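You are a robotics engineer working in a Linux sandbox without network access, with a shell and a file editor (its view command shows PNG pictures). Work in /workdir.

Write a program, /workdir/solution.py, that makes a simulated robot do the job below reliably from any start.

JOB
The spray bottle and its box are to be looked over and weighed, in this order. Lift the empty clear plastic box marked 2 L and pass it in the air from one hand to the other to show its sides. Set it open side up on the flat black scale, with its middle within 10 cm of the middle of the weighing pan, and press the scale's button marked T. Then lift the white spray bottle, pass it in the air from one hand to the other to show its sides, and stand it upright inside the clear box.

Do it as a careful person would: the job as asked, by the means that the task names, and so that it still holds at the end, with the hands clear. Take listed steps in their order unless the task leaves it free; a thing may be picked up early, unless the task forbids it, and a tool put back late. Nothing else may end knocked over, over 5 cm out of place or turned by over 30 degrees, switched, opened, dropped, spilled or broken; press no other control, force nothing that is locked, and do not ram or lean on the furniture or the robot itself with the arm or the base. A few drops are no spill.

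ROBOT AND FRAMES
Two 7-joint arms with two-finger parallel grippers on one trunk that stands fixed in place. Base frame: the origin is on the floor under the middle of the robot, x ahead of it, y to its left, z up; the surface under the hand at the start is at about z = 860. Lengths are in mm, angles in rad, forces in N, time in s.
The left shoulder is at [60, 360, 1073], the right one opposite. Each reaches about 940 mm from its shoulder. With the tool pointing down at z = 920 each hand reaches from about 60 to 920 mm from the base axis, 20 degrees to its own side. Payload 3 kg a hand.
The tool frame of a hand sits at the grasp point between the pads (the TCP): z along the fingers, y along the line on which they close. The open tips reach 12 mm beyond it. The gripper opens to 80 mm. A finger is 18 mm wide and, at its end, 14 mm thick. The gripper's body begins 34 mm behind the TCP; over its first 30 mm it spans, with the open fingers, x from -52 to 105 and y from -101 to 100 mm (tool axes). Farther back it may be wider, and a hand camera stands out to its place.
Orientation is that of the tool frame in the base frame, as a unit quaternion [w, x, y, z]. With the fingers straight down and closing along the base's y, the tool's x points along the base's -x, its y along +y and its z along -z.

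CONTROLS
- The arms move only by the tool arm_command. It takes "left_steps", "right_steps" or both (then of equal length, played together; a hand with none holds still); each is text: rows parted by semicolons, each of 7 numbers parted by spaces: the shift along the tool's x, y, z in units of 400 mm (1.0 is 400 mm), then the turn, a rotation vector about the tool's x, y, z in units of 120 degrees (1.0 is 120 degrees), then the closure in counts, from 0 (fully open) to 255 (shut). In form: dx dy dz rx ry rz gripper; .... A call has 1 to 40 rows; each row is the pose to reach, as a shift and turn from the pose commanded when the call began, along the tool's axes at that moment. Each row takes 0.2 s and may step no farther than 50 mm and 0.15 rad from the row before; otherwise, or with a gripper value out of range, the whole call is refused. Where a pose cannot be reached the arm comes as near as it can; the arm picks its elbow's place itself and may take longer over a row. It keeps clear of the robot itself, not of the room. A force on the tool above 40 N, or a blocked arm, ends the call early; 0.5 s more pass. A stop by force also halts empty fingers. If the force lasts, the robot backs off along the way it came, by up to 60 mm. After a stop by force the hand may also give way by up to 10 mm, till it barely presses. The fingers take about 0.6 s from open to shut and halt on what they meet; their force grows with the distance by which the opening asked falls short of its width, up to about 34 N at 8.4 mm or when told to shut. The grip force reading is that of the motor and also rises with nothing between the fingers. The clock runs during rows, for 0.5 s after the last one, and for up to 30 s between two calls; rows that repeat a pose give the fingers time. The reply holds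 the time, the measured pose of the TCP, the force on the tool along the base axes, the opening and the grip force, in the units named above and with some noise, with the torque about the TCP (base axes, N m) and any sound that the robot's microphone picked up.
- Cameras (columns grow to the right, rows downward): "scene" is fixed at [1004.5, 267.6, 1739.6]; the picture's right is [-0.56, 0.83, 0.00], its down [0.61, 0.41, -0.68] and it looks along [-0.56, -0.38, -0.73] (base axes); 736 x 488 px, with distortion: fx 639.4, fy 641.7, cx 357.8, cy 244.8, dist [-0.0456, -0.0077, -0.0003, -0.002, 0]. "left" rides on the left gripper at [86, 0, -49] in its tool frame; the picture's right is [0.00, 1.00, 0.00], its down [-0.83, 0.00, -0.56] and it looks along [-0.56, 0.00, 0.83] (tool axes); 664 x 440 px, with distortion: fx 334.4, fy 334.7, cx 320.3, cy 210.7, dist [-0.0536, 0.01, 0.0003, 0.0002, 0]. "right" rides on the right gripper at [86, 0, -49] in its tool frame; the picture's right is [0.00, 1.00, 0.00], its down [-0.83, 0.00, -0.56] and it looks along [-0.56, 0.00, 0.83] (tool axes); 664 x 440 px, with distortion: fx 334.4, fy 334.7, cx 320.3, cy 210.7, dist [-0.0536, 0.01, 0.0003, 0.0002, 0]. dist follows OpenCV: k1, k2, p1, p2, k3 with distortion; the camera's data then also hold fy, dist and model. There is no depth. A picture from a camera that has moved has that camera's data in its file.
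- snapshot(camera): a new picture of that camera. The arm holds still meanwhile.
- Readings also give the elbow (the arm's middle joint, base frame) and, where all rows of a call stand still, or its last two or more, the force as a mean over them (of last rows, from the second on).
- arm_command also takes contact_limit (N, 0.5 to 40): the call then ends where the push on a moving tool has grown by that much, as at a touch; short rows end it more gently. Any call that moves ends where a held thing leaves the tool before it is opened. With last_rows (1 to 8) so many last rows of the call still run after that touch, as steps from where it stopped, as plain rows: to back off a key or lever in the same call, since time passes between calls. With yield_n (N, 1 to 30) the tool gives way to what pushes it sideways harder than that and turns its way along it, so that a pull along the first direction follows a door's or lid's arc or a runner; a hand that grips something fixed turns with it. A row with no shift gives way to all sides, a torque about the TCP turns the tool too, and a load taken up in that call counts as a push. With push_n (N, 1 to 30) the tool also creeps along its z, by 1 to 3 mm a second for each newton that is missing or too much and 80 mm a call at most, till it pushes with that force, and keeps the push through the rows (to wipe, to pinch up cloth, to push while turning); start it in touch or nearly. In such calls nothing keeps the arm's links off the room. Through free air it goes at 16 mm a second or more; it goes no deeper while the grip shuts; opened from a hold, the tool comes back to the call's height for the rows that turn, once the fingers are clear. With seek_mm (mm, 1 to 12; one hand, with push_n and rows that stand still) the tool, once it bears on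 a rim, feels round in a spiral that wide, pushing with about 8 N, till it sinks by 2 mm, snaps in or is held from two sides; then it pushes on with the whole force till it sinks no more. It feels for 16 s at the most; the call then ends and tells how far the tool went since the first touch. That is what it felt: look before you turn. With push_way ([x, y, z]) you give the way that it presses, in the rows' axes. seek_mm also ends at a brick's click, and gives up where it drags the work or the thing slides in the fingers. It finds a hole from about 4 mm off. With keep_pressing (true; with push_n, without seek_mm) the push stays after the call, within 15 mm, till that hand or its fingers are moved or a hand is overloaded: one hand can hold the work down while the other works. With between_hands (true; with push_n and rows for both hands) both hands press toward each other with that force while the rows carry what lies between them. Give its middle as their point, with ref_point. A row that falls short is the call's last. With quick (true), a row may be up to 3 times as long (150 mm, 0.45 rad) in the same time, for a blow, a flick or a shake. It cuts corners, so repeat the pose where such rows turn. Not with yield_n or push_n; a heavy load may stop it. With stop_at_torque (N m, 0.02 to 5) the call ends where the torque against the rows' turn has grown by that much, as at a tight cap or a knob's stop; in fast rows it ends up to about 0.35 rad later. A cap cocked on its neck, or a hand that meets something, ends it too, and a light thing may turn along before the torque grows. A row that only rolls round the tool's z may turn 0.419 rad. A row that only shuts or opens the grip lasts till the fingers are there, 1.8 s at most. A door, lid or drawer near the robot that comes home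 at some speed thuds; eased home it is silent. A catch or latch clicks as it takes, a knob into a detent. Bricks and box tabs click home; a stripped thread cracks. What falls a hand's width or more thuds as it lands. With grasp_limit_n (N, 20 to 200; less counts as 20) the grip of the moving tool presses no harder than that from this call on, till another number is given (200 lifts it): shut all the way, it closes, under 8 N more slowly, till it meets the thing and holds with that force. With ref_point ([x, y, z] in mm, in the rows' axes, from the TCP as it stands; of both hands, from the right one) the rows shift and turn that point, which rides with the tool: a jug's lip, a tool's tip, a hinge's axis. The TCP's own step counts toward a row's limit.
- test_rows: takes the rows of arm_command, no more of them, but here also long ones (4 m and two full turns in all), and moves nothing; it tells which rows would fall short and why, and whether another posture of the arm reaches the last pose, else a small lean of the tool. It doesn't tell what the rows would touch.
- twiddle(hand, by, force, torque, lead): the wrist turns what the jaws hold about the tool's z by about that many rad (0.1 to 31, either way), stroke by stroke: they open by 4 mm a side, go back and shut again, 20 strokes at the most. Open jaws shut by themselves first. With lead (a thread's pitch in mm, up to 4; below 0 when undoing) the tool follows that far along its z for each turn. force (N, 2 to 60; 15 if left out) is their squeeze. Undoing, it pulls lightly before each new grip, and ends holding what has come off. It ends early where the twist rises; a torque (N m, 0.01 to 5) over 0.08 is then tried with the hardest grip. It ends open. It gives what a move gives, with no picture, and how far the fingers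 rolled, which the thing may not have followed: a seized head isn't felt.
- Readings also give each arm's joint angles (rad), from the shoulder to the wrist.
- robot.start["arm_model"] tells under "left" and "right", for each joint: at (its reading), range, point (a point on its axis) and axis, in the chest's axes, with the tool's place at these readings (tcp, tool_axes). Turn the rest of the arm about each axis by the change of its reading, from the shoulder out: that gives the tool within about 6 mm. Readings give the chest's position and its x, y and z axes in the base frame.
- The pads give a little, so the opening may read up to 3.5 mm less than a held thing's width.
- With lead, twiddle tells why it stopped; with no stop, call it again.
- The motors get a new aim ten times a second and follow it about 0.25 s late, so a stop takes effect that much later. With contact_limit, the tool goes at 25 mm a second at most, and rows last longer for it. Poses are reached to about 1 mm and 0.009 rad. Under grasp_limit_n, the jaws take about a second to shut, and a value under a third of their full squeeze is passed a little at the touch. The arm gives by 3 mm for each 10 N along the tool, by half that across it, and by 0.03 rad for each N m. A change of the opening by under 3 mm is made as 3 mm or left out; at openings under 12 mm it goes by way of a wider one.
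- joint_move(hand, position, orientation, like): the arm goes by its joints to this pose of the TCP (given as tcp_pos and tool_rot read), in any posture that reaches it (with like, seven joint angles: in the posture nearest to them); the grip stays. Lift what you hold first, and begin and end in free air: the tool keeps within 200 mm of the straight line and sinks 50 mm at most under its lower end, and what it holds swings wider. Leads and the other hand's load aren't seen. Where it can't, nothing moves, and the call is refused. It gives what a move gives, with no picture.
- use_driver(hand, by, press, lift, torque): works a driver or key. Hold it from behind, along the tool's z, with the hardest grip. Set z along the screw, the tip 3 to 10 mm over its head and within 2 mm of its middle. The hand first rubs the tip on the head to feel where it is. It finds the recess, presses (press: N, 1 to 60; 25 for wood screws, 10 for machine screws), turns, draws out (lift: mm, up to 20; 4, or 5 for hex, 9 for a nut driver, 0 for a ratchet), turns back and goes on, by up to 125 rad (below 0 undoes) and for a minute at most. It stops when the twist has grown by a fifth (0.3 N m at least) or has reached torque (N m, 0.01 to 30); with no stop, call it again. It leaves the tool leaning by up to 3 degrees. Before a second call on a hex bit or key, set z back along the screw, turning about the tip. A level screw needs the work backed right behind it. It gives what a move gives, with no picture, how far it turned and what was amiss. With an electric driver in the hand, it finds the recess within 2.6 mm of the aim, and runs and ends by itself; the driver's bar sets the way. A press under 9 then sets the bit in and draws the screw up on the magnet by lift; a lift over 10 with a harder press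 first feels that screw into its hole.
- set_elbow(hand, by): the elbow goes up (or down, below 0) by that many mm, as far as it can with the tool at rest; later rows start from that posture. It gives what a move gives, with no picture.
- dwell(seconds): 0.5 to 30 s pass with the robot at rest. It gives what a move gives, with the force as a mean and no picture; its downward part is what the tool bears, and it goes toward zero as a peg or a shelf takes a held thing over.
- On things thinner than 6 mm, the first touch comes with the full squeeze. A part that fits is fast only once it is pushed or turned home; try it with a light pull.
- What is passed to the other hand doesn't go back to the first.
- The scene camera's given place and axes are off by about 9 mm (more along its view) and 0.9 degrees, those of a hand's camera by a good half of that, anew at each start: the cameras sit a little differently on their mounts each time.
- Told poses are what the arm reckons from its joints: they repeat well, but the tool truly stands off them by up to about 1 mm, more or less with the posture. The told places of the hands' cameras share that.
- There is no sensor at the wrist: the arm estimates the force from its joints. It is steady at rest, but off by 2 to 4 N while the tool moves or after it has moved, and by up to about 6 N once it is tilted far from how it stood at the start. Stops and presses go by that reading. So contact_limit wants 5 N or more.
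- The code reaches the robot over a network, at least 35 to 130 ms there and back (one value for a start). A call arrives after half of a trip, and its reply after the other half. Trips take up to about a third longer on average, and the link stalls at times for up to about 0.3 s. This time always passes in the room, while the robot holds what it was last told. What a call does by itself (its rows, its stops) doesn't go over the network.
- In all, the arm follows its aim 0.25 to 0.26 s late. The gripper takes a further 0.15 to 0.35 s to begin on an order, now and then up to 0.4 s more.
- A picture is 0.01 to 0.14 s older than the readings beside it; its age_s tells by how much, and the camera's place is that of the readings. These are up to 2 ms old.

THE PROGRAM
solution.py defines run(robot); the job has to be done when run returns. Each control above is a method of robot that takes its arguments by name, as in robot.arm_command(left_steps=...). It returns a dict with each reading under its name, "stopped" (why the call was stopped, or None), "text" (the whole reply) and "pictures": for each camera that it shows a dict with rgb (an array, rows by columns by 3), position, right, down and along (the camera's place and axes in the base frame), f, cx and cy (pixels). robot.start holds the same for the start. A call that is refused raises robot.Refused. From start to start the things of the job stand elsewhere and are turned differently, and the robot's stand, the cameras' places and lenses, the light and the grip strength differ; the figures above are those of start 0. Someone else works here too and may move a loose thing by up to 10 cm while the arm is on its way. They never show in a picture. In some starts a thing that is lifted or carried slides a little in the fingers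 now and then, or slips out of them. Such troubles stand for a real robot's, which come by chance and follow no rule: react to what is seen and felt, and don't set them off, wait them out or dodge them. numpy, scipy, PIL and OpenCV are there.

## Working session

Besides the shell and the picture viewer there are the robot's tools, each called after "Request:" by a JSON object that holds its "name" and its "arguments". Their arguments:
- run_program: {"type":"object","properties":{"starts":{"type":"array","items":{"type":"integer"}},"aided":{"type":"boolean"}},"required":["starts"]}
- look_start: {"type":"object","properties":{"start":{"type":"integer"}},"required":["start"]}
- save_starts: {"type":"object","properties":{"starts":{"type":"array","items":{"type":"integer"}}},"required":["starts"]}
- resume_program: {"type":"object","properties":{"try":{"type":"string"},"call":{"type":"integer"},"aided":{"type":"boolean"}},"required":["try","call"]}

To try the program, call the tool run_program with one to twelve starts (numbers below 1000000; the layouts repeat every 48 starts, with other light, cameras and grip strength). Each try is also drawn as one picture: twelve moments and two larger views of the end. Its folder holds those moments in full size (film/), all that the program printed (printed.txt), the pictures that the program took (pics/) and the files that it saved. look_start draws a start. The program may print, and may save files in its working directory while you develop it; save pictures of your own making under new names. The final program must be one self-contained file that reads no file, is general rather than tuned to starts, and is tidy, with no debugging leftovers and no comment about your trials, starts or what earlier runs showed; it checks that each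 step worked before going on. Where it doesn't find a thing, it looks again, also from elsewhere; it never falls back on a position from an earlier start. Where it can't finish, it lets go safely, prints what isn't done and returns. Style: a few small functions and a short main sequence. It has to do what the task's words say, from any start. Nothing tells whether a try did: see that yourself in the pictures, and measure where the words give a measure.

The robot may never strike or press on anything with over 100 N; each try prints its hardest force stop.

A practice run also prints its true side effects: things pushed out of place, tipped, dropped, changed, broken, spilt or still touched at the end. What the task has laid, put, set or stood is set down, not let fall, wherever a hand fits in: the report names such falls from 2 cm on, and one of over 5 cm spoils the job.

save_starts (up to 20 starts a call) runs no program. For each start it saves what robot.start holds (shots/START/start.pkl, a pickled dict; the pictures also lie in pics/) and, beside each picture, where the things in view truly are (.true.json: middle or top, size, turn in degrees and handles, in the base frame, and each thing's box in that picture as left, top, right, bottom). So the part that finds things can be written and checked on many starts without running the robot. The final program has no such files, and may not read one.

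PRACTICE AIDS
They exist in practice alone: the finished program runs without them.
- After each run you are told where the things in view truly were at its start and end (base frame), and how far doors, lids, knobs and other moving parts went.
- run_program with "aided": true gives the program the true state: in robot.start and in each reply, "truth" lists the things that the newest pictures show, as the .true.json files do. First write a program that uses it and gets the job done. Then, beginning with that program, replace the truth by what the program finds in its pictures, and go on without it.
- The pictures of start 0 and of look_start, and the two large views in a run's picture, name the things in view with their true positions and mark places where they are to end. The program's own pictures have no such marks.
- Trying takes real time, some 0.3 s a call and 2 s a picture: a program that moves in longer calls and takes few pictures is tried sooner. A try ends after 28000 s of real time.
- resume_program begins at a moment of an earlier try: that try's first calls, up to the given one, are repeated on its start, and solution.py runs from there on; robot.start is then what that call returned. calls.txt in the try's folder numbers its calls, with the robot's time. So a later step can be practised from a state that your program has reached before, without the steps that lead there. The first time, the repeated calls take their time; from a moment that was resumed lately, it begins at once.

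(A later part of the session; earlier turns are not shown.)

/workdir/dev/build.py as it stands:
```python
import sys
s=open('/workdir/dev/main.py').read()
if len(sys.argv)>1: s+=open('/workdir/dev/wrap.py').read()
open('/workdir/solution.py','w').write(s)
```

Request:
{"name": "run_program", "arguments": {"starts": [47,24,10,6,33,16], "aided": true}}

```text
start 47: the program ran to its end; ended at 218 s after 103 calls; force stops 0; side effects: none; picture: runs/032_start47/film.png
truly, at the start (base frame, mm): finished parts box middle [418.0, 280.0, 901.0], turned -177.0 degrees; bench scale pan top [733.0, -150.0, 878.0], turned -90.0 degrees; bench scale tare button middle [629.0, -205.0, 879.0], slid to -0.0 (shut 0.0, open 2.0); spray bottle middle [365.0, 83.0, 995.0], turned -39.0 degrees; tray top [418.0, 280.0, 864.0], turned -177.0 degrees; spray bottle trigger middle [337.0, 106.0, 1085.0], turned to -0.0 degrees (shut 0.0, open 20.0); index card middle [630.0, 285.0, 861.0], turned -94.0 degrees; printed peg middle [620.0, 155.0, 875.0], turned -90.0 degrees; thick printed peg middle [605.0, 105.0, 875.0], turned -90.0 degrees; filament scrap middle [633.0, -278.0, 861.0], turned -60.0 degrees; print head middle [841.0, -451.0, 1080.0], slid to 90.0 (shut 0.0, open 100.0); bench scale middle [715.0, -150.0, 869.0], turned -90.0 degrees; index card middle [635.0, 435.0, 861.0], turned -87.0 degrees; printed base plate middle [735.0, 265.0, 866.0], turned -86.0 degrees; printer spool middle [908.0, -450.0, 1138.0], turned to -0.0 degrees (shut 0.0, open 360.0); printed hook middle [701.0, 121.0, 864.0], turned -65.0 degrees
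truly, at the end (base frame, mm): finished parts box middle [739.0, -117.0, 919.0], turned -55.0 degrees; bench scale pan top [733.0, -150.0, 878.0], turned -90.0 degrees; bench scale tare button middle [629.0, -205.0, 879.0], slid to -0.0 (shut 0.0, open 2.0); spray bottle middle [728.0, -102.0, 1017.0], turned 134.0 degrees; tray top [739.0, -117.0, 882.0], turned -55.0 degrees; spray bottle trigger middle [753.0, -128.0, 1107.0], turned to -0.0 degrees (shut 0.0, open 20.0)
truly, parts that move: bench scale tare button slides from 0 (shut) to 2 (open) mm: -0 at the start, -0 to 2 on the way, -0 at the end; spray bottle trigger turns from 0 (shut) to 20 (open) degrees: -0 at the start, -0 to -0 on the way, -0 at the end; print head slides from 0 (shut) to 100 (open) mm: 90 at the start, 90 to 90 on the way, 90 at the end; printer spool turns from 0 (shut) to 360 (open) degrees: -0 at the start, -0 to -0 on the way, -0 at the end; printer file button slides from 0 (shut) to 2 (open) mm: -0 at the start, -0 to -0 on the way, -0 at the end; printer heat button slides from 0 (shut) to 2 (open) mm: -0 at the start, -0 to -0 on the way, -0 at the end; printer print button slides from 0 (shut) to 2 (open) mm: -0 at the start, -0 to -0 on the way, -0 at the end; printer power switch turns from -11 (shut) to 11 (open) degrees: -11 at the start, -11 to -11 on the way, -11 at the end

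start 24: the program ran to its end; ended at 233 s after 108 calls; force stops 0; side effects: none; picture: runs/032_start24/film.png
truly, at the start (base frame, mm): finished parts box middle [432.0, 231.0, 901.0], turned -171.0 degrees; bench scale pan top [733.0, -150.0, 878.0], turned -90.0 degrees; bench scale tare button middle [629.0, -205.0, 879.0], slid to -0.0 (shut 0.0, open 2.0); spray bottle middle [441.0, -152.0, 995.0], turned -55.0 degrees; tray top [432.0, 231.0, 864.0], turned -171.0 degrees; spray bottle trigger middle [420.0, -122.0, 1085.0], turned to -0.0 degrees (shut 0.0, open 20.0); filament scrap middle [633.0, -278.0, 861.0], turned -60.0 degrees; bench scale middle [715.0, -150.0, 869.0], turned -90.0 degrees; printed peg middle [620.0, 155.0, 875.0], turned -90.0 degrees; index card middle [630.0, 285.0, 861.0], turned -94.0 degrees; print head middle [841.0, -451.0, 1080.0], slid to 90.0 (shut 0.0, open 100.0); printer file button middle [702.0, -444.0, 889.0], slid to -0.0 (shut 0.0, open 2.0); thick printed peg middle [605.0, 105.0, 875.0], turned -90.0 degrees; printer heat button middle [702.0, -476.0, 889.0], slid to -0.0 (shut 0.0, open 2.0); filament scrap middle [809.0, -252.0, 861.0], turned 20.0 degrees; printed base plate middle [735.0, 265.0, 866.0], turned -86.0 degrees
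truly, at the end (base frame, mm): finished parts box middle [737.0, -116.0, 919.0], turned -54.0 degrees; bench scale pan top [733.0, -150.0, 878.0], turned -90.0 degrees; bench scale tare button middle [629.0, -205.0, 879.0], slid to -0.0 (shut 0.0, open 2.0); spray bottle middle [726.0, -102.0, 1017.0], turned 135.0 degrees; tray top [737.0, -116.0, 882.0], turned -54.0 degrees; spray bottle trigger middle [752.0, -128.0, 1107.0], turned to -0.0 degrees (shut 0.0, open 20.0)
truly, parts that move: bench scale tare button slides from 0 (shut) to 2 (open) mm: -0 at the start, -0 to 2 on the way, -0 at the end; spray bottle trigger turns from 0 (shut) to 20 (open) degrees: -0 at the start, -0 to -0 on the way, -0 at the end; print head slides from 0 (shut) to 100 (open) mm: 90 at the start, 90 to 90 on the way, 90 at the end; printer file button slides from 0 (shut) to 2 (open) mm: -0 at the start, -0 to -0 on the way, -0 at the end; printer heat button slides from 0 (shut) to 2 (open) mm: -0 at the start, -0 to -0 on the way, -0 at the end; printer spool turns from 0 (shut) to 360 (open) degrees: -0 at the start, -0 to -0 on the way, -0 at the end; printer power switch turns from -11 (shut) to 11 (open) degrees: -11 at the start, -11 to -11 on the way, -11 at the end; printer print button slides from 0 (shut) to 2 (open) mm: -0 at the start, -0 to -0 on the way, -0 at the end

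start 10: the program ran to its end; ended at 218 s after 105 calls; force stops 0; side effects: none; picture: runs/032_start10/film.png
truly, at the start (base frame, mm): finished parts box middle [430.0, 308.0, 901.0], turned 56.0 degrees; bench scale pan top [733.0, -150.0, 878.0], turned -90.0 degrees; bench scale tare button middle [629.0, -205.0, 879.0], slid to -0.0 (shut 0.0, open 2.0); spray bottle middle [419.0, -247.0, 995.0], turned -2.0 degrees; tray top [430.0, 308.0, 864.0], turned 56.0 degrees; spray bottle trigger middle [383.0, -246.0, 1085.0], turned to -0.0 degrees (shut 0.0, open 20.0); printed peg middle [620.0, 155.0, 875.0], turned -90.0 degrees; index card middle [630.0, 285.0, 861.0], turned -94.0 degrees; thick printed peg middle [605.0, 105.0, 875.0], turned -90.0 degrees; filament scrap middle [633.0, -278.0, 861.0], turned -60.0 degrees; printed base plate middle [735.0, 265.0, 866.0], turned -86.0 degrees; printed hook middle [701.0, 121.0, 864.0], turned -65.0 degrees; printed hook middle [631.0, 34.0, 864.0], turned -140.0 degrees; bench scale middle [715.0, -150.0, 869.0], turned -90.0 degrees; index card middle [635.0, 435.0, 861.0], turned -87.0 degrees; printer file button middle [702.0, -444.0, 889.0], slid to -0.0 (shut 0.0, open 2.0)
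truly, at the end (base frame, mm): finished parts box middle [741.0, -118.0, 919.0], turned 125.0 degrees; bench scale pan top [733.0, -150.0, 878.0], turned -90.0 degrees; bench scale tare button middle [629.0, -205.0, 879.0], slid to -0.0 (shut 0.0, open 2.0); spray bottle middle [733.0, -106.0, 1017.0], turned 133.0 degrees; tray top [741.0, -118.0, 882.0], turned 125.0 degrees; spray bottle trigger middle [758.0, -132.0, 1107.0], turned to -0.0 degrees (shut 0.0, open 20.0)
truly, parts that move: bench scale tare button slides from 0 (shut) to 2 (open) mm: -0 at the start, -0 to 2 on the way, -0 at the end; spray bottle trigger turns from 0 (shut) to 20 (open) degrees: -0 at the start, -0 to -0 on the way, -0 at the end; printer file button slides from 0 (shut) to 2 (open) mm: -0 at the start, -0 to -0 on the way, -0 at the end; print head slides from 0 (shut) to 100 (open) mm: 90 at the start, 90 to 90 on the way, 90 at the end; printer heat button slides from 0 (shut) to 2 (open) mm: -0 at the start, -0 to -0 on the way, -0 at the end; printer print button slides from 0 (shut) to 2 (open) mm: -0 at the start, -0 to -0 on the way, -0 at the end; printer spool turns from 0 (shut) to 360 (open) degrees: -0 at the start, -0 to -0 on the way, -0 at the end; printer power switch turns from -11 (shut) to 11 (open) degrees: -11 at the start, -11 to -11 on the way, -11 at the end

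start 6: the program ran to its end; ended at 219 s after 102 calls; force stops 0; side effects: none; picture: runs/032_start6/film.png
truly, at the start (base frame, mm): finished parts box middle [453.0, -48.0, 901.0], turned 91.0 degrees; bench scale pan top [733.0, -150.0, 878.0], turned -90.0 degrees; bench scale tare button middle [629.0, -205.0, 879.0], slid to -0.0 (shut 0.0, open 2.0); spray bottle middle [378.0, -325.0, 995.0], turned 180.0 degrees; tray top [453.0, -48.0, 864.0], turned 91.0 degrees; spray bottle trigger middle [415.0, -325.0, 1085.0], turned to -0.0 degrees (shut 0.0, open 20.0); thick printed peg middle [605.0, 105.0, 875.0], turned -90.0 degrees; printer file button middle [702.0, -444.0, 889.0], slid to -0.0 (shut 0.0, open 2.0); printed peg middle [620.0, 155.0, 875.0], turned -90.0 degrees; printer heat button middle [702.0, -476.0, 889.0], slid to -0.0 (shut 0.0, open 2.0); filament scrap middle [633.0, -278.0, 861.0], turned -60.0 degrees; printer print button middle [702.0, -508.0, 889.0], slid to -0.0 (shut 0.0, open 2.0); printed hook middle [631.0, 34.0, 864.0], turned -140.0 degrees; printer power switch middle [701.0, -548.0, 888.0], turned to -11.0 degrees (shut -11.0, open 11.0); print head middle [841.0, -451.0, 1080.0], slid to 90.0 (shut 0.0, open 100.0); printed hook middle [701.0, 121.0, 864.0], turned -65.0 degrees
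truly, at the end (base frame, mm): finished parts box middle [740.0, -118.0, 919.0], turned 125.0 degrees; bench scale pan top [733.0, -150.0, 878.0], turned -90.0 degrees; bench scale tare button middle [629.0, -205.0, 879.0], slid to -0.0 (shut 0.0, open 2.0); spray bottle middle [733.0, -102.0, 1017.0], turned 134.0 degrees; tray top [740.0, -118.0, 882.0], turned 125.0 degrees; spray bottle trigger middle [758.0, -129.0, 1107.0], turned to -0.0 degrees (shut 0.0, open 20.0)
truly, parts that move: bench scale tare button slides from 0 (shut) to 2 (open) mm: -0 at the start, -0 to 2 on the way, -0 at the end; spray bottle trigger turns from 0 (shut) to 20 (open) degrees: -0 at the start, -0 to -0 on the way, -0 at the end; printer file button slides from 0 (shut) to 2 (open) mm: -0 at the start, -0 to -0 on the way, -0 at the end; printer heat button slides from 0 (shut) to 2 (open) mm: -0 at the start, -0 to -0 on the way, -0 at the end; printer print button slides from 0 (shut) to 2 (open) mm: -0 at the start, -0 to -0 on the way, -0 at the end; printer power switch turns from -11 (shut) to 11 (open) degrees: -11 at the start, -11 to -11 on the way, -11 at the end; print head slides from 0 (shut) to 100 (open) mm: 90 at the start, 90 to 90 on the way, 90 at the end; print bed slides from -32 (shut) to 32 (open) mm: 0 at the start, 0 to 0 on the way, 0 at the end

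start 33: the program ran to its end; ended at 217 s after 105 calls; force stops 0; side effects: none; picture: runs/032_start33/film.png
truly, at the start (base frame, mm): finished parts box middle [399.0, 329.0, 901.0], turned 102.0 degrees; bench scale pan top [733.0, -150.0, 878.0], turned -90.0 degrees; bench scale tare button middle [629.0, -205.0, 879.0], slid to -0.0 (shut 0.0, open 2.0); spray bottle middle [517.0, -198.0, 995.0], turned 171.0 degrees; tray top [399.0, 329.0, 864.0], turned 102.0 degrees; spray bottle trigger middle [554.0, -204.0, 1085.0], turned to -0.0 degrees (shut 0.0, open 20.0); printed peg middle [620.0, 155.0, 875.0], turned -90.0 degrees; thick printed peg middle [605.0, 105.0, 875.0], turned -90.0 degrees; index card middle [630.0, 285.0, 861.0], turned -94.0 degrees; filament scrap middle [633.0, -278.0, 861.0], turned -60.0 degrees; printed hook middle [701.0, 121.0, 864.0], turned -65.0 degrees; printed hook middle [631.0, 34.0, 864.0], turned -140.0 degrees; printed base plate middle [735.0, 265.0, 866.0], turned -86.0 degrees; bench scale middle [715.0, -150.0, 869.0], turned -90.0 degrees; printed test cube middle [710.0, 15.0, 870.0], turned -75.0 degrees; index card middle [635.0, 435.0, 861.0], turned -87.0 degrees
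truly, at the end (base frame, mm): finished parts box middle [738.0, -116.0, 919.0], turned 126.0 degrees; bench scale pan top [733.0, -150.0, 878.0], turned -90.0 degrees; bench scale tare button middle [629.0, -205.0, 879.0], slid to -0.0 (shut 0.0, open 2.0); spray bottle middle [730.0, -100.0, 1017.0], turned 134.0 degrees; tray top [738.0, -116.0, 882.0], turned 126.0 degrees; spray bottle trigger middle [756.0, -127.0, 1107.0], turned to -0.0 degrees (shut 0.0, open 20.0)
truly, parts that move: bench scale tare button slides from 0 (shut) to 2 (open) mm: -0 at the start, -0 to 2 on the way, -0 at the end; spray bottle trigger turns from 0 (shut) to 20 (open) degrees: -0 at the start, -0 to -0 on the way, -0 at the end; printer file button slides from 0 (shut) to 2 (open) mm: -0 at the start, -0 to -0 on the way, -0 at the end; print head slides from 0 (shut) to 100 (open) mm: 90 at the start, 90 to 90 on the way, 90 at the end; printer spool turns from 0 (shut) to 360 (open) degrees: -0 at the start, -0 to -0 on the way, -0 at the end; print bed slides from -32 (shut) to 32 (open) mm: 0 at the start, 0 to 0 on the way, 0 at the end; printer carriage slides from -55 (shut) to 30 (open) mm: 0 at the start, 0 to 0 on the way, 0 at the end; printer power switch turns from -11 (shut) to 11 (open) degrees: -11 at the start, -11 to -11 on the way, -11 at the end

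start 16: the program ran to its end; ended at 224 s after 104 calls; force stops 0; side effects: none; picture: runs/032_start16/film.png
truly, at the start (base frame, mm): finished parts box middle [447.0, 257.0, 901.0], turned 171.0 degrees; bench scale pan top [733.0, -150.0, 878.0], turned -90.0 degrees; bench scale tare button middle [629.0, -205.0, 879.0], slid to -0.0 (shut 0.0, open 2.0); spray bottle middle [547.0, -109.0, 995.0], turned 85.0 degrees; tray top [447.0, 257.0, 864.0], turned 171.0 degrees; spray bottle trigger middle [543.0, -145.0, 1085.0], turned to -0.0 degrees (shut 0.0, open 20.0); bench scale middle [715.0, -150.0, 869.0], turned -90.0 degrees; filament scrap middle [633.0, -278.0, 861.0], turned -60.0 degrees; printed peg middle [620.0, 155.0, 875.0], turned -90.0 degrees; printed hook middle [631.0, 34.0, 864.0], turned -140.0 degrees; filament scrap middle [809.0, -252.0, 861.0], turned 20.0 degrees; printed test cube middle [710.0, 15.0, 870.0], turned -75.0 degrees; index card middle [630.0, 285.0, 861.0], turned -94.0 degrees; thick printed peg middle [605.0, 105.0, 875.0], turned -90.0 degrees; print head middle [841.0, -452.0, 1080.0], slid to 90.0 (shut 0.0, open 100.0); printer file button middle [702.0, -444.0, 889.0], slid to -0.0 (shut 0.0, open 2.0)
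truly, at the end (base frame, mm): finished parts box middle [739.0, -115.0, 919.0], turned -54.0 degrees; bench scale pan top [733.0, -150.0, 878.0], turned -90.0 degrees; bench scale tare button middle [629.0, -205.0, 879.0], slid to -0.0 (shut 0.0, open 2.0); spray bottle middle [728.0, -98.0, 1017.0], turned 134.0 degrees; tray top [739.0, -115.0, 882.0], turned -54.0 degrees; spray bottle trigger middle [754.0, -124.0, 1107.0], turned to -0.0 degrees (shut 0.0, open 20.0)
truly, parts that move: bench scale tare button slides from 0 (shut) to 2 (open) mm: -0 at the start, -0 to 2 on the way, -0 at the end; spray bottle trigger turns from 0 (shut) to 20 (open) degrees: -0 at the start, -0 to -0 on the way, -0 at the end; print head slides from 0 (shut) to 100 (open) mm: 90 at the start, 90 to 90 on the way, 90 at the end; printer file button slides from 0 (shut) to 2 (open) mm: -0 at the start, -0 to -0 on the way, -0 at the end; printer heat button slides from 0 (shut) to 2 (open) mm: -0 at the start, -0 to -0 on the way, -0 at the end; print bed slides from -32 (shut) to 32 (open) mm: 0 at the start, 0 to 0 on the way, 0 at the end; printer spool turns from 0 (shut) to 360 (open) degrees: -0 at the start, -0 to -0 on the way, -0 at the end; printer power switch turns from -11 (shut) to 11 (open) degrees: -11 at the start, -11 to -11 on the way, -11 at the end
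```

```bash
cd /workdir; python3 dev/stat.py 032; for s in 47 24 10 6 33 16; do echo == $s; awk '/STEP pass_box/{c++} /STEP set_box/{c=9} c==1' runs/032_start$s/printed.txt | grep -E '^  l' | awk '{for(i=1;i<=NF;i++) if($i=="op") printf "%s ", $(i+1)}'; echo; awk '/STEP pass_box/{c++} /STEP set_box/{c=9} c==1' runs/032_start$s/printed.txt | grep FIT | tail -3 | cut -c1-170; done
```

```text
032_start24 pass_box DETECT v14 box (464 173 860 y7 t0.0) ['0.68/0.68', '0.68/0.68', '0.15/0.15', '0.26/0.26', '0.26/0.26', '0.41/0.41', '0.29/0.29', '0.30/0.24', '0.41/0.
clear_way    bottle #1 n 6 qmed 0.81 qmin 0.78(16) emax 2.6(24)
clear_way    bottle #2 n 6 qmed 0.81 qmin 0.79(33) emax 3.3(33)
clear_way    bottle #3 n 6 qmed 0.75 qmin 0.66(33) emax 2.3(33)
clear_way    bottle #4 n 6 qmed 0.82 qmin 0.82(10) emax 2.8(33)
pass_box     box    #1 n 6 qmed 0.59 qmin 0.56(16) emax 6.0(10)
pass_box     box    #2 n 6 qmed 0.60 qmin 0.55(10) emax 6.2(10)
pass_box     box    #3 n 6 qmed 0.59 qmin 0.55(10) emax 5.8(10)
pass_box     box    #4 n16 qmed 0.65 qmin 0.64(16) emax 3.0(10)
set_box      scale  #1 n 6 qmed 0.76 qmin 0.75(47) emax 6.9(33)
set_box      box    #1 n18 qmed 0.53 qmin 0.51(10) emax 4.1(33)
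set_box      box    #2 n10 qmed 0.53 qmin 0.50(10) emax 3.4(10)
set_box      box    #3 n 2 qmed 0.65 qmin 0.64(10) emax 2.5(10)
press_tare   scale  #1 n 6 qmed 0.70 qmin 0.68(33) emax 4.0(47)
press_tare   scale  #2 n 6 qmed 0.74 qmin 0.72(33) emax 3.9(47)
pass_bottle  bottle #1 n 6 qmed 0.71 qmin 0.70(33) emax 3.0(24)
pass_bottle  bottle #2 n 6 qmed 0.75 qmin 0.71(47) emax 3.4(24)
pass_bottle  bottle #3 n 6 qmed 0.71 qmin 0.53(33) emax 4.8(33)
pass_bottle  bottle #4 n18 qmed 0.53 qmin 0.51(47) emax 2.4(16)
stand_bottle box    #1 n 6 qmed 0.70 qmin 0.68(10) emax 2.8(47)
stand_bottle bottle #1 n18 qmed 0.69 qmin 0.65(47) emax 3.8(33)
stand_bottle box    #2 n 6 qmed 0.60 qmin 0.59(16) emax 3.2(10)
stand_bottle bottle #2 n18 qmed 0.69 qmin 0.68(24) emax 3.8(24)
check_end    bottle #1 n 6 qmed 0.65 qmin 0.59(47) emax 3.0(33)
pass_box     box    #5 n 1 qmed 0.66 qmin 0.66(24) emax 0.7(24)
pass_box     box    #6 n 1 qmed 0.57 qmin 0.57(24) emax 0.5(24)
pass_box     box    #7 n 3 qmed 0.66 qmin 0.66(24) emax 3.1(24)
== 47
80.1 80.1 80.1 80.1 17.3 17.3 17.3 17.3 80.1 
FIT v15 box (444 30 961 y90 t0.3) -> (444 34 954 y90 t2.1) q0.65/0.65 true [444.0, 31.0, 995.0] y-90.0 t3 ERR [0.6 1.2 0.3]
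FIT v15 box (444 30 961 y90 t0.3) -> (444 34 954 y89 t2.1) q0.65/0.65 true [444.0, 31.0, 995.0] y-90.0 t3 ERR [0.6 1.2 0.3]
FIT v15 box (444 30 961 y90 t0.3) -> (444 34 954 y90 t2.1) q0.65/0.65 true [444.0, 31.0, 995.0] y-90.0 t3 ERR [ 0.7  1.4 -0.1]
== 24
80.0 80.0 80.0 80.0 80.0 80.0 80.0 80.0 17.3 17.3 17.3 17.3 80.0 
FIT v18 box (444 30 960 y90 t0.1) -> (443 28 958 y90 t0.8) q0.66/0.66 true [443.0, 30.0, 999.0] y-90.0 t1 ERR [ 0.5 -3.   0.4]
FIT v18 box (444 30 960 y90 t0.1) -> (443 27 958 y90 t0.8) q0.66/0.66 true [443.0, 30.0, 999.0] y-90.0 t1 ERR [ 0.4 -3.   0.4]
FIT v18 box (444 30 960 y90 t0.1) -> (443 27 958 y90 t0.8) q0.66/0.66 true [443.0, 30.0, 999.0] y-90.0 t1 ERR [ 0.4 -3.1  0.4]
== 10
80.0 80.0 80.0 80.0 17.2 17.2 17.2 17.2 79.8 
FIT v15 box (443 31 960 y90 t0.2) -> (444 29 961 y90 t0.5) q0.66/0.66 true [446.0, 32.0, 1000.0] y90.0 t0 ERR [-1.7 -2.8  2.2]
FIT v15 box (443 31 960 y90 t0.2) -> (444 29 961 y90 t0.5) q0.66/0.66 true [446.0, 32.0, 1000.0] y90.0 t0 ERR [-1.7 -2.8  2.3]
FIT v15 box (443 31 960 y90 t0.2) -> (444 29 961 y90 t0.6) q0.66/0.66 true [446.0, 32.0, 1000.0] y90.0 t0 ERR [-1.7 -3.   2.4]
== 6
80.0 80.0 80.0 80.0 17.4 17.4 17.4 17.4 80.0 
FIT v15 box (443 30 961 y90 t0.2) -> (438 31 961 y90 t0.8) q0.66/0.66 true [440.0, 30.0, 1001.0] y90.0 t0 ERR [-1.8  1.1  0.7]
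FIT v15 box (443 30 961 y90 t0.2) -> (438 31 961 y90 t0.8) q0.66/0.66 true [440.0, 30.0, 1001.0] y90.0 t0 ERR [-1.9  1.1  0.7]
FIT v15 box (443 30 961 y90 t0.2) -> (438 31 961 y90 t0.8) q0.66/0.66 true [440.0, 30.0, 1001.0] y90.0 t0 ERR [-1.8  1.1  0.7]
== 33
80.0 80.0 80.0 80.0 17.6 17.6 17.6 17.6 79.6 
FIT v15 box (444 29 961 y90 t0.3) -> (441 30 964 y90 t0.9) q0.65/0.65 true [441.0, 30.0, 1002.0] y90.0 t0 ERR [0.  0.4 2.7]
FIT v15 box (444 29 961 y90 t0.3) -> (441 30 964 y90 t1.0) q0.65/0.65 true [441.0, 30.0, 1002.0] y90.0 t0 ERR [0.  0.4 2.6]
FIT v15 box (444 29 961 y90 t0.3) -> (441 30 964 y90 t1.0) q0.65/0.65 true [441.0, 30.0, 1002.0] y90.0 t0 ERR [0.1 0.4 2.8]
== 16
80.0 80.0 80.0 80.0 17.4 17.4 17.4 17.4 79.8 
FIT v15 box (441 31 960 y90 t0.5) -> (443 33 956 y90 t1.7) q0.65/0.65 true [444.0, 32.0, 997.0] y-90.0 t2 ERR [-0.3 -0.5  0.3]
FIT v15 box (441 31 960 y90 t0.5) -> (443 33 956 y90 t1.7) q0.65/0.65 true [444.0, 32.0, 997.0] y-90.0 t2 ERR [-0.3 -0.5  0.3]
FIT v15 box (441 31 960 y90 t0.5) -> (444 33 956 y90 t1.8) q0.64/0.64 true [444.0, 32.0, 997.0] y-90.0 t2 ERR [-0.2 -0.4  0.1]
```

View /workdir/runs/032_start24/film.png

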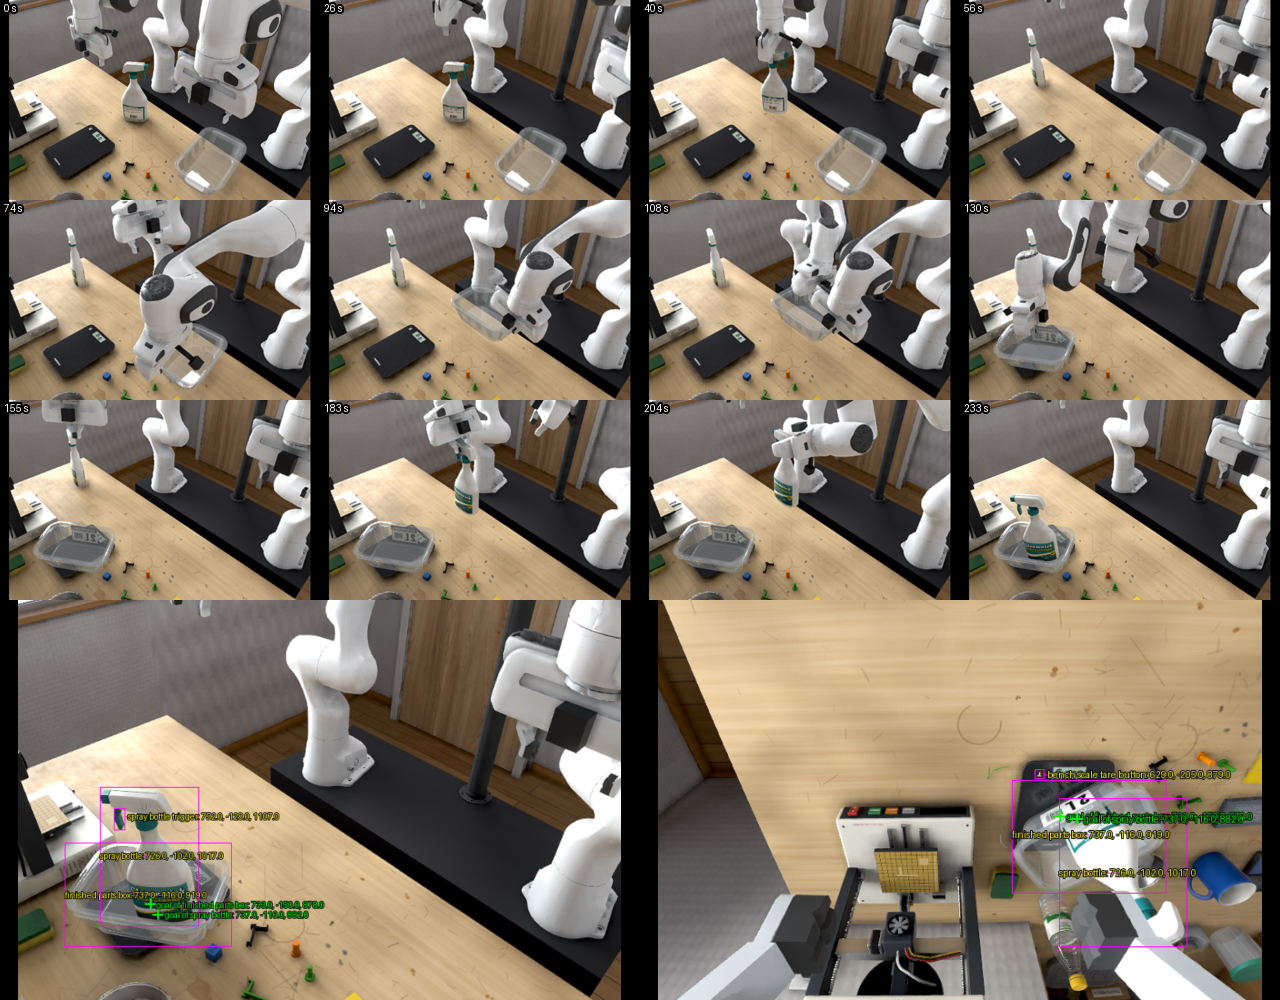

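```bash
cd /workdir; cp dev/main.py dev/main_v8.py; python3 dev/build.py dev; cat dev/faults.py >> solution.py
```

```text
(no output)
```

Request:
{"name": "run_program", "arguments": {"starts": [79,75,76], "aided": true}}

```text
start 79: the program ran to its end; ended at 335 s after 153 calls; force stops 0; side effects: none; picture: runs/033_start79/film.png
truly, at the start (base frame, mm): finished parts box middle [451.0, 137.0, 901.0], turned 85.0 degrees; bench scale pan top [783.0, -100.0, 878.0], turned -90.0 degrees; bench scale tare button middle [679.0, -155.0, 879.0], slid to -0.0 (shut 0.0, open 2.0); spray bottle middle [455.0, -130.0, 995.0], turned 16.0 degrees; tray top [451.0, 137.0, 864.0], turned 85.0 degrees; thick printed peg middle [655.0, 155.0, 875.0], turned -90.0 degrees; spray bottle trigger middle [419.0, -140.0, 1085.0], turned to -0.0 degrees (shut 0.0, open 20.0); printed peg middle [670.0, 205.0, 875.0], turned -90.0 degrees; printed hook middle [681.0, 84.0, 864.0], turned -140.0 degrees; print head middle [891.0, -402.0, 1080.0], slid to 90.0 (shut 0.0, open 100.0); printed hook middle [751.0, 171.0, 864.0], turned -65.0 degrees; filament scrap middle [683.0, -228.0, 861.0], turned -60.0 degrees; printed test cube middle [760.0, 65.0, 870.0], turned -75.0 degrees; printer file button middle [752.0, -394.0, 889.0], slid to -0.0 (shut 0.0, open 2.0); index card middle [680.0, 335.0, 861.0], turned -94.0 degrees; printer heat button middle [752.0, -426.0, 889.0], slid to -0.0 (shut 0.0, open 2.0)
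truly, at the end (base frame, mm): finished parts box middle [789.0, -65.0, 919.0], turned 125.0 degrees; bench scale pan top [783.0, -100.0, 878.0], turned -90.0 degrees; bench scale tare button middle [679.0, -155.0, 879.0], slid to -0.0 (shut 0.0, open 2.0); spray bottle middle [777.0, -49.0, 1017.0], turned 133.0 degrees; tray top [789.0, -65.0, 882.0], turned 125.0 degrees
truly, parts that move: bench scale tare button slides from 0 (shut) to 2 (open) mm: -0 at the start, -0 to 2 on the way, -0 at the end; spray bottle trigger turns from 0 (shut) to 20 (open) degrees: -0 at the start, -0 to -0 on the way, -0 at the end; print head slides from 0 (shut) to 100 (open) mm: 90 at the start, 90 to 90 on the way, 90 at the end; printer file button slides from 0 (shut) to 2 (open) mm: -0 at the start, -0 to -0 on the way, -0 at the end; printer heat button slides from 0 (shut) to 2 (open) mm: -0 at the start, -0 to -0 on the way, -0 at the end; printer print button slides from 0 (shut) to 2 (open) mm: -0 at the start, -0 to -0 on the way, -0 at the end; print bed slides from -32 (shut) to 32 (open) mm: 0 at the start, 0 to 0 on the way, 0 at the end; printer carriage slides from -55 (shut) to 30 (open) mm: 0 at the start, 0 to 0 on the way, 0 at the end

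start 75: the program ran to its end; ended at 586 s after 278 calls; force stops 0; side effects: none; picture: runs/033_start75/film.png
truly, at the start (base frame, mm): finished parts box middle [454.0, 239.0, 901.0], turned -92.0 degrees; bench scale pan top [783.0, -200.0, 878.0], turned -90.0 degrees; bench scale tare button middle [679.0, -255.0, 879.0], slid to -0.0 (shut 0.0, open 2.0); spray bottle middle [521.0, -275.0, 995.0], turned -159.0 degrees; tray top [454.0, 239.0, 864.0], turned -92.0 degrees; spray bottle trigger middle [556.0, -262.0, 1085.0], turned to -0.0 degrees (shut 0.0, open 20.0); filament scrap middle [683.0, -328.0, 861.0], turned -60.0 degrees; index card middle [680.0, 235.0, 861.0], turned -94.0 degrees; printed peg middle [670.0, 105.0, 875.0], turned -90.0 degrees; printer file button middle [752.0, -494.0, 889.0], slid to -0.0 (shut 0.0, open 2.0); thick printed peg middle [655.0, 55.0, 875.0], turned -90.0 degrees; bench scale middle [765.0, -200.0, 869.0], turned -90.0 degrees; print head middle [891.0, -501.0, 1080.0], slid to 90.0 (shut 0.0, open 100.0); printer heat button middle [752.0, -526.0, 889.0], slid to -0.0 (shut 0.0, open 2.0); printed base plate middle [785.0, 215.0, 866.0], turned -86.0 degrees; index card middle [685.0, 385.0, 861.0], turned -87.0 degrees
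truly, at the end (base frame, mm): finished parts box middle [789.0, -168.0, 919.0], turned -55.0 degrees; bench scale tare button middle [679.0, -255.0, 879.0], slid to -0.0 (shut 0.0, open 2.0); spray bottle middle [779.0, -152.0, 1017.0], turned 134.0 degrees; tray top [789.0, -168.0, 882.0], turned -55.0 degrees
truly, parts that move: bench scale tare button slides from 0 (shut) to 2 (open) mm: -0 at the start, -0 to 2 on the way, -0 at the end; spray bottle trigger turns from 0 (shut) to 20 (open) degrees: -0 at the start, -0 to -0 on the way, -0 at the end; printer file button slides from 0 (shut) to 2 (open) mm: -0 at the start, -0 to -0 on the way, -0 at the end; print head slides from 0 (shut) to 100 (open) mm: 90 at the start, 90 to 90 on the way, 90 at the end; printer heat button slides from 0 (shut) to 2 (open) mm: -0 at the start, -0 to -0 on the way, -0 at the end; printer print button slides from 0 (shut) to 2 (open) mm: -0 at the start, -0 to -0 on the way, -0 at the end; print bed slides from -32 (shut) to 32 (open) mm: 0 at the start, 0 to 0 on the way, 0 at the end; printer spool turns from 0 (shut) to 360 (open) degrees: -0 at the start, -0 to -0 on the way, -0 at the end

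start 76: the program ran to its end; ended at 289 s after 130 calls; force stops 0; side effects: none; picture: runs/033_start76/film.png
truly, at the start (base frame, mm): finished parts box middle [582.0, 277.0, 901.0], turned 85.0 degrees; bench scale pan top [833.0, -150.0, 878.0], turned -90.0 degrees; bench scale tare button middle [729.0, -205.0, 879.0], slid to -0.0 (shut 0.0, open 2.0); spray bottle middle [495.0, -245.0, 995.0], turned -109.0 degrees; tray top [582.0, 277.0, 864.0], turned 85.0 degrees; spray bottle trigger middle [507.0, -210.0, 1085.0], turned to -0.0 degrees (shut 0.0, open 20.0); thick printed peg middle [705.0, 105.0, 875.0], turned -90.0 degrees; printed peg middle [720.0, 155.0, 875.0], turned -90.0 degrees; index card middle [730.0, 285.0, 861.0], turned -94.0 degrees; filament scrap middle [733.0, -278.0, 861.0], turned -60.0 degrees; printed hook middle [731.0, 34.0, 864.0], turned -140.0 degrees; bench scale middle [815.0, -150.0, 869.0], turned -90.0 degrees; printed hook middle [801.0, 121.0, 864.0], turned -65.0 degrees; printed test cube middle [810.0, 15.0, 870.0], turned -75.0 degrees; printed base plate middle [835.0, 265.0, 866.0], turned -86.0 degrees
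truly, at the end (base frame, mm): finished parts box middle [838.0, -115.0, 919.0], turned 127.0 degrees; bench scale pan top [833.0, -150.0, 878.0], turned -90.0 degrees; bench scale tare button middle [729.0, -205.0, 879.0], slid to -0.0 (shut 0.0, open 2.0); spray bottle middle [828.0, -99.0, 1017.0], turned 136.0 degrees; tray top [838.0, -115.0, 882.0], turned 127.0 degrees
truly, parts that move: bench scale tare button slides from 0 (shut) to 2 (open) mm: -0 at the start, -0 to 2 on the way, -0 at the end; spray bottle trigger turns from 0 (shut) to 20 (open) degrees: -0 at the start, -0 to -0 on the way, -0 at the end; print head slides from 0 (shut) to 100 (open) mm: 90 at the start, 90 to 90 on the way, 90 at the end; print bed slides from -32 (shut) to 32 (open) mm: 0 at the start, 0 to 0 on the way, 0 at the end; printer carriage slides from -55 (shut) to 30 (open) mm: 0 at the start, 0 to 0 on the way, 0 at the end; printer spool turns from 0 (shut) to 360 (open) degrees: -0 at the start, -0 to -0 on the way, -0 at the end; printer power switch turns from -11 (shut) to 11 (open) degrees: -11 at the start, -11 to -11 on the way, -11 at the end; bent steel tab turns from -20 (shut) to 70 (open) degrees: 40 at the start, 40 to 40 on the way, 40 at the end
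```

```bash
cd /workdir; for s in 79 75 76; do echo == $s; grep -E 'FAULT|INJECT|Trouble|Done|Not done|Could|HEARD|STEP' runs/033_start$s/printed.txt | cut -c1-150 | tr '\n' '|'; echo; done; diff dev/main.py dev/main_v8.py && echo same
```

```text
== 79
FAULT ('box_off',)|STEP survey|STEP clear_way|STEP pass_box|STEP set_box|STEP press_tare|  HEARD : click|STEP pass_bottle|STEP stand_bottle|INJECT box off|Trouble while trying to stand the bottle in the box: injected|STEP set_box|STEP press_tare|  HEARD : click|STEP stand_bottle|STEP check_end|Done: the bottle stands in the tared box on the scale.|
== 75
FAULT ('askew',)|STEP survey|STEP clear_way|STEP pass_box|Trouble while trying to pass the box from the left hand to the right: injected askew|STEP pass_box|Trouble while trying to pass the box from the left hand to the right: the box slipped out of the left hand|STEP pass_box|STEP set_box|Trouble while trying to set the box on the scale: injected askew|STEP set_box|STEP press_tare|  HEARD : click|STEP pass_bottle|Trouble while trying to pass the bottle from the right hand to the left: injected askew|STEP pass_bottle|STEP stand_bottle|Trouble while trying to stand the bottle in the box: injected askew|STEP stand_bottle|Trouble while trying to stand the bottle in the box: injected askew|STEP stand_bottle|Trouble while trying to stand the bottle in the box: the bottle slipped out of the left hand|STEP stand_bottle|STEP check_end|Done: the bottle stands in the tared box on the scale.|
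== 76
FAULT ('set_box', 'right', 1, 'after')|STEP survey|STEP clear_way|STEP pass_box|STEP set_box|INJECT drop right|Trouble while trying to set the box on the scale: the box slipped out of the right hand|STEP set_box|STEP press_tare|  HEARD : click|STEP pass_bottle|STEP stand_bottle|STEP check_end|Done: the bottle stands in the tared box on the scale.|
same
```

View /workdir/runs/033_start79/film.png

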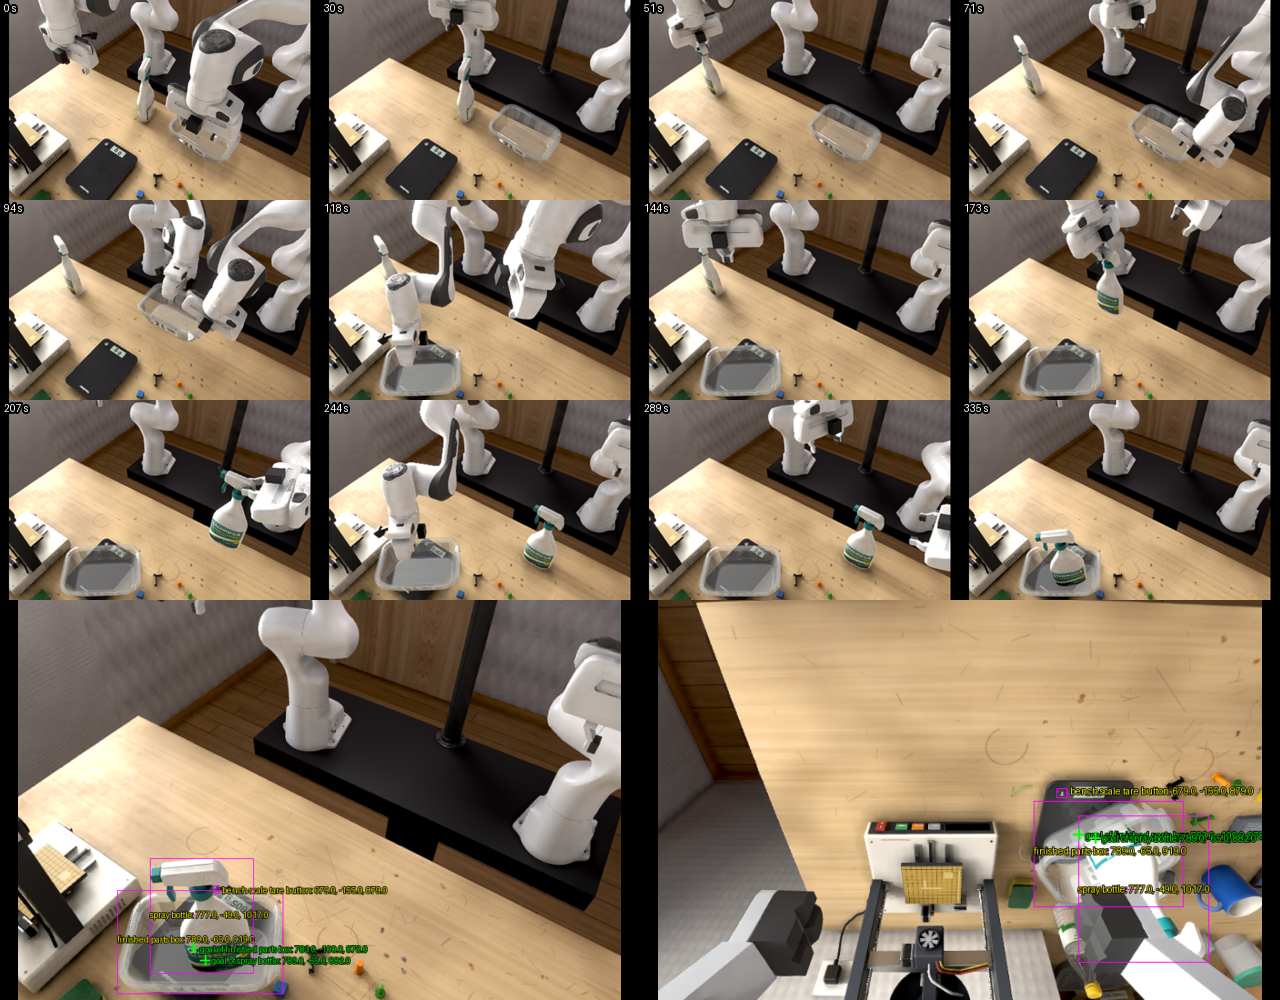

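```bash
cd /workdir; grep -n -B12 -A12 'slipped out' runs/033_start75/printed.txt | cut -c1-230
```

```text
81-FIT v19 box (492 30 860 y90 t0.0) -> (493 31 860 y90 t0.0) q0.63/0.63 true [494.0, 31.0, 901.0] y-90.0 t0 ERR [-0.8 -0.1 -0. ]
82-  l 131.6 [ 492  171 1031] e0/0.3 Fz 1.9 op 79.6 q 0.2 -0.2 0.2 2.4 0.3 0.9 0.2  
83-  r 131.6 [ 414 -182 1247] e2/0.1 Fz 1.0 op 80.0 q 0.2 -0.6 0.2 2.2 0.2 1.4 -0.9  
84-FIT v20 box (493 31 860 y90 t0.0) -> (493 31 860 y90 t0.0) q0.64/0.64 true [494.0, 31.0, 901.0] y-90.0 t0 ERR [-0.9 -0.5  0. ]
85-  l 133.5 [492 157 966] e1/0.3 Fz 1.7 op 79.6 q 0.2 -0.1 0.2 2.5 0.3 0.7 0.1  
86-  r 133.5 [ 414 -182 1247] e1/0.1 Fz 1.0 op 80.0 q 0.2 -0.6 0.2 2.2 0.2 1.4 -0.9  
87-FIT v21 box (493 31 860 y90 t0.0) -> (494 32 860 y90 t0.0) q0.61/0.61 true [494.0, 31.0, 901.0] y-90.0 t0 ERR [-0.5  1.4  0. ]
88-  l 136.6 [494 148 913] e0/0.4 Fz -0.7 op 79.6 q 0.2 0.0 0.2 2.5 0.4 0.5 0.1 14 
89-  l 138.7 [494 148 913] e0/0.4 Fz 0.9 op 17.3 q 0.2 0.0 0.2 2.5 0.4 0.5 0.1  
90-  l 140.9 [494 149 957] e1/0.4 Fz -2.7 op 17.5 q 0.2 -0.1 0.2 2.5 0.3 0.7 0.1  
91-  r 144.2 [ 439 -371 1301] e2/0.3 Fz 0.0 op 80.0 q -0.3 -0.5 0.2 2.0 0.1 1.7 -0.1  
92-  l 145.5 [494 149 990] e24/0.4 Fz -0.4 op 0.0 q 0.2 -0.1 0.2 2.5 0.3 0.7 0.2  stopped in row 4 (left hand): the held thing left the tool
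93:Trouble while trying to pass the box from the left hand to the right: the box slipped out of the left hand
94-  l 147.6 [494 149 990] e0/0.1 Fz -0.4 op 80.0 q 0.2 -0.1 0.2 2.5 0.3 0.7 0.2  
95-  l 150.0 [ 494  172 1107] e0/0.1 Fz -0.1 op 80.0 q 0.2 -0.3 0.2 2.3 0.3 1.1 0.2  
96-  l 152.3 [ 494  172 1270] e0/0.1 Fz -0.1 op 80.0 q 0.2 -0.3 0.1 1.9 0.2 1.5 0.3  
97-  l 155.1 [ 440  370 1300] e1/0.3 Fz 0.8 op 80.0 q 0.0 -0.5 -0.0 2.0 -0.0 1.7 -0.0  
98-  l 158.0 [ 426   74 1320] e1/0.3 Fz 0.8 op 80.0 q 0.3 -0.1 0.3 1.5 0.0 2.0 0.1  
99-DETECT v22 box (488 28 860 y89 t0.0) ['0.71/0.71', '0.27/0.27', '0.29/0.29', '0.27/0.27', '0.37/0.37', '0.36/0.33', '0.22/0.22', '0.00/0.00'] true [489.0, 28.0, 901.0] y-91.0 t0
100-STEP pass_box
101-  l 162.4 [ 489  169 1270] e0/0.2 Fz -0.1 op 80.0 q 0.2 -0.3 0.1 1.9 0.2 1.5 0.3  
102-  r 162.4 [ 409 -184 1248] e2/0.4 Fz 0.6 op 80.0 q 0.2 -0.6 0.2 2.2 0.2 1.4 -0.9  
103-FIT v23 box (488 28 860 y89 t0.0) -> (489 28 860 y89 t0.0) q0.60/0.60 true [489.0, 28.0, 901.0] y-91.0 t0 ERR [-0.1  0.  -0. ]
104-  l 165.1 [ 490  169 1030] e1/0.2 Fz 1.6 op 80.0 q 0.2 -0.2 0.2 2.4 0.3 0.9 0.1  
105-  r 165.1 [ 409 -184 1248] e2/0.4 Fz 1.1 op 80.0 q 0.2 -0.6 0.2 2.2 0.2 1.4 -0.9  
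--
298-  l 502.1 [ 492  349 1271] e1/0.2 Fz 1.4 op 80.0 q 0.8 -0.6 -1.0 2.1 0.7 1.5 -1.8  
299-  r 502.1 [ 414   10 1248] e2/0.5 Fz 0.7 op 80.0 q 0.4 -0.3 0.4 1.9 0.2 1.3 -0.6  
300-FIT v55 bottle (492 220 860 y-90 t0.0) -> (492 230 860 y-90 t0.0) q0.67/0.67 true [491.0, 228.0, 995.0] y90.0 t0 ERR [ 0.7 -1.3 -0. ]
301-  l 504.2 [ 492  349 1150] e1/0.2 Fz 1.3 op 80.0 q 0.9 -0.5 -1.1 2.3 0.8 1.4 -2.0  
302-  r 504.2 [ 414   10 1247] e1/0.3 Fz 0.6 op 80.0 q 0.4 -0.3 0.4 1.9 0.2 1.3 -0.6  
303-FIT v56 bottle (492 230 860 y-90 t0.0) -> (492 230 860 y-91 t0.0) q0.67/0.67 true [491.0, 228.0, 995.0] y90.0 t0 ERR [ 0.6 -1.3 -0. ]
304-  l 506.1 [ 492  288 1128] e1/0.3 Fz 1.0 op 80.0 q 0.9 -0.5 -1.0 2.4 0.8 1.2 -2.0  
305-  r 506.1 [ 414   10 1247] e1/0.3 Fz 0.6 op 80.0 q 0.4 -0.3 0.4 1.9 0.2 1.3 -0.6  
306-FIT v57 bottle (492 230 860 y-91 t0.0) -> (491 231 860 y-90 t0.0) q0.67/0.67 true [491.0, 228.0, 995.0] y90.0 t0 ERR [ 0.3 -0.5  0. ]
307-  l 508.7 [ 491  247 1109] e1/0.4 Fz 1.6 op 80.0 q 1.0 -0.5 -1.0 2.5 0.9 1.2 -2.1 14 
308-  l 510.6 [ 491  248 1109] e1/0.2 Fz 2.6 op 23.9 q 0.9 -0.5 -1.0 2.5 0.9 1.2 -2.1  
309-  l 512.4 [ 491  248 1151] e3/0.3 Fz 0.9 op 0.0 q 0.9 -0.5 -0.9 2.4 0.9 1.2 -2.0  stopped in row 7 (left hand): the held thing left the tool
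310:Trouble while trying to stand the bottle in the box: the bottle slipped out of the left hand
311-  l 514.5 [ 491  248 1151] e0/0.2 Fz 0.2 op 79.6 q 0.9 -0.5 -0.9 2.4 0.9 1.2 -2.0  
312-  l 516.9 [ 490  351 1199] e0/0.2 Fz 1.9 op 79.6 q 0.8 -0.6 -1.0 2.3 0.7 1.4 -1.9  
313-  r 519.3 [ 407  -10 1366] e2/0.3 Fz -0.5 op 80.0 q 0.3 -0.2 0.3 1.6 0.2 1.6 -0.5  
314-  l 521.0 [ 490  350 1270] e1/0.0 Fz 1.1 op 79.6 q 0.8 -0.6 -1.0 2.2 0.7 1.5 -1.7  
315-  l 525.6 [ 440  370 1300] e1/0.2 Fz 0.8 op 79.6 q -0.1 -0.5 0.1 2.0 0.0 1.7 -0.1  
316-  r 529.0 [ 442 -369 1300] e2/0.4 Fz 0.8 op 80.0 q -0.1 -0.5 0.0 2.0 0.0 1.7 -0.0  
317-  l 531.1 [ 484  232 1320] e0/0.3 Fz 2.1 op 79.6 q -0.0 -0.0 0.3 1.4 0.1 2.1 0.1  
318-DETECT v58 bottle (486 244 860 y-93 t0.0) ['0.87/0.87', '0.27/0.27', '0.26/0.26', '0.15/0.15', '0.71/0.71', '0.71/0.71', '0.24/0.24', '0.38/0.38'] true [486.0, 240.0, 995.0] y87.0 t0
319-STEP stand_bottle
320-  l 534.0 [ 440  370 1300] e0/0.2 Fz 0.4 op 79.6 q -0.1 -0.5 0.1 2.0 0.0 1.7 -0.1  
321-  l 538.5 [ 493  374 1270] e1/0.4 Fz 1.2 op 79.6 q 0.8 -0.5 -1.1 2.1 0.8 1.6 -1.8  
322-  r 538.5 [ 408   34 1248] e2/0.5 Fz 0.7 op 80.0 q 0.4 -0.2 0.4 1.9 0.2 1.3 -0.5  
```

```bash
cd /workdir; python3 dev/build.py; cmp solution.py dev/main_v8.py && echo clean; python3 -m pyflakes solution.py 2>&1 | head; awk 'length>120' solution.py | wc -l; wc -l solution.py; md5sum solution.py
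```

```text
clean
python3.13: No module named pyflakes
0
825 solution.py
ccbaf4b97506b902b149c33de0ef9825  solution.py
```

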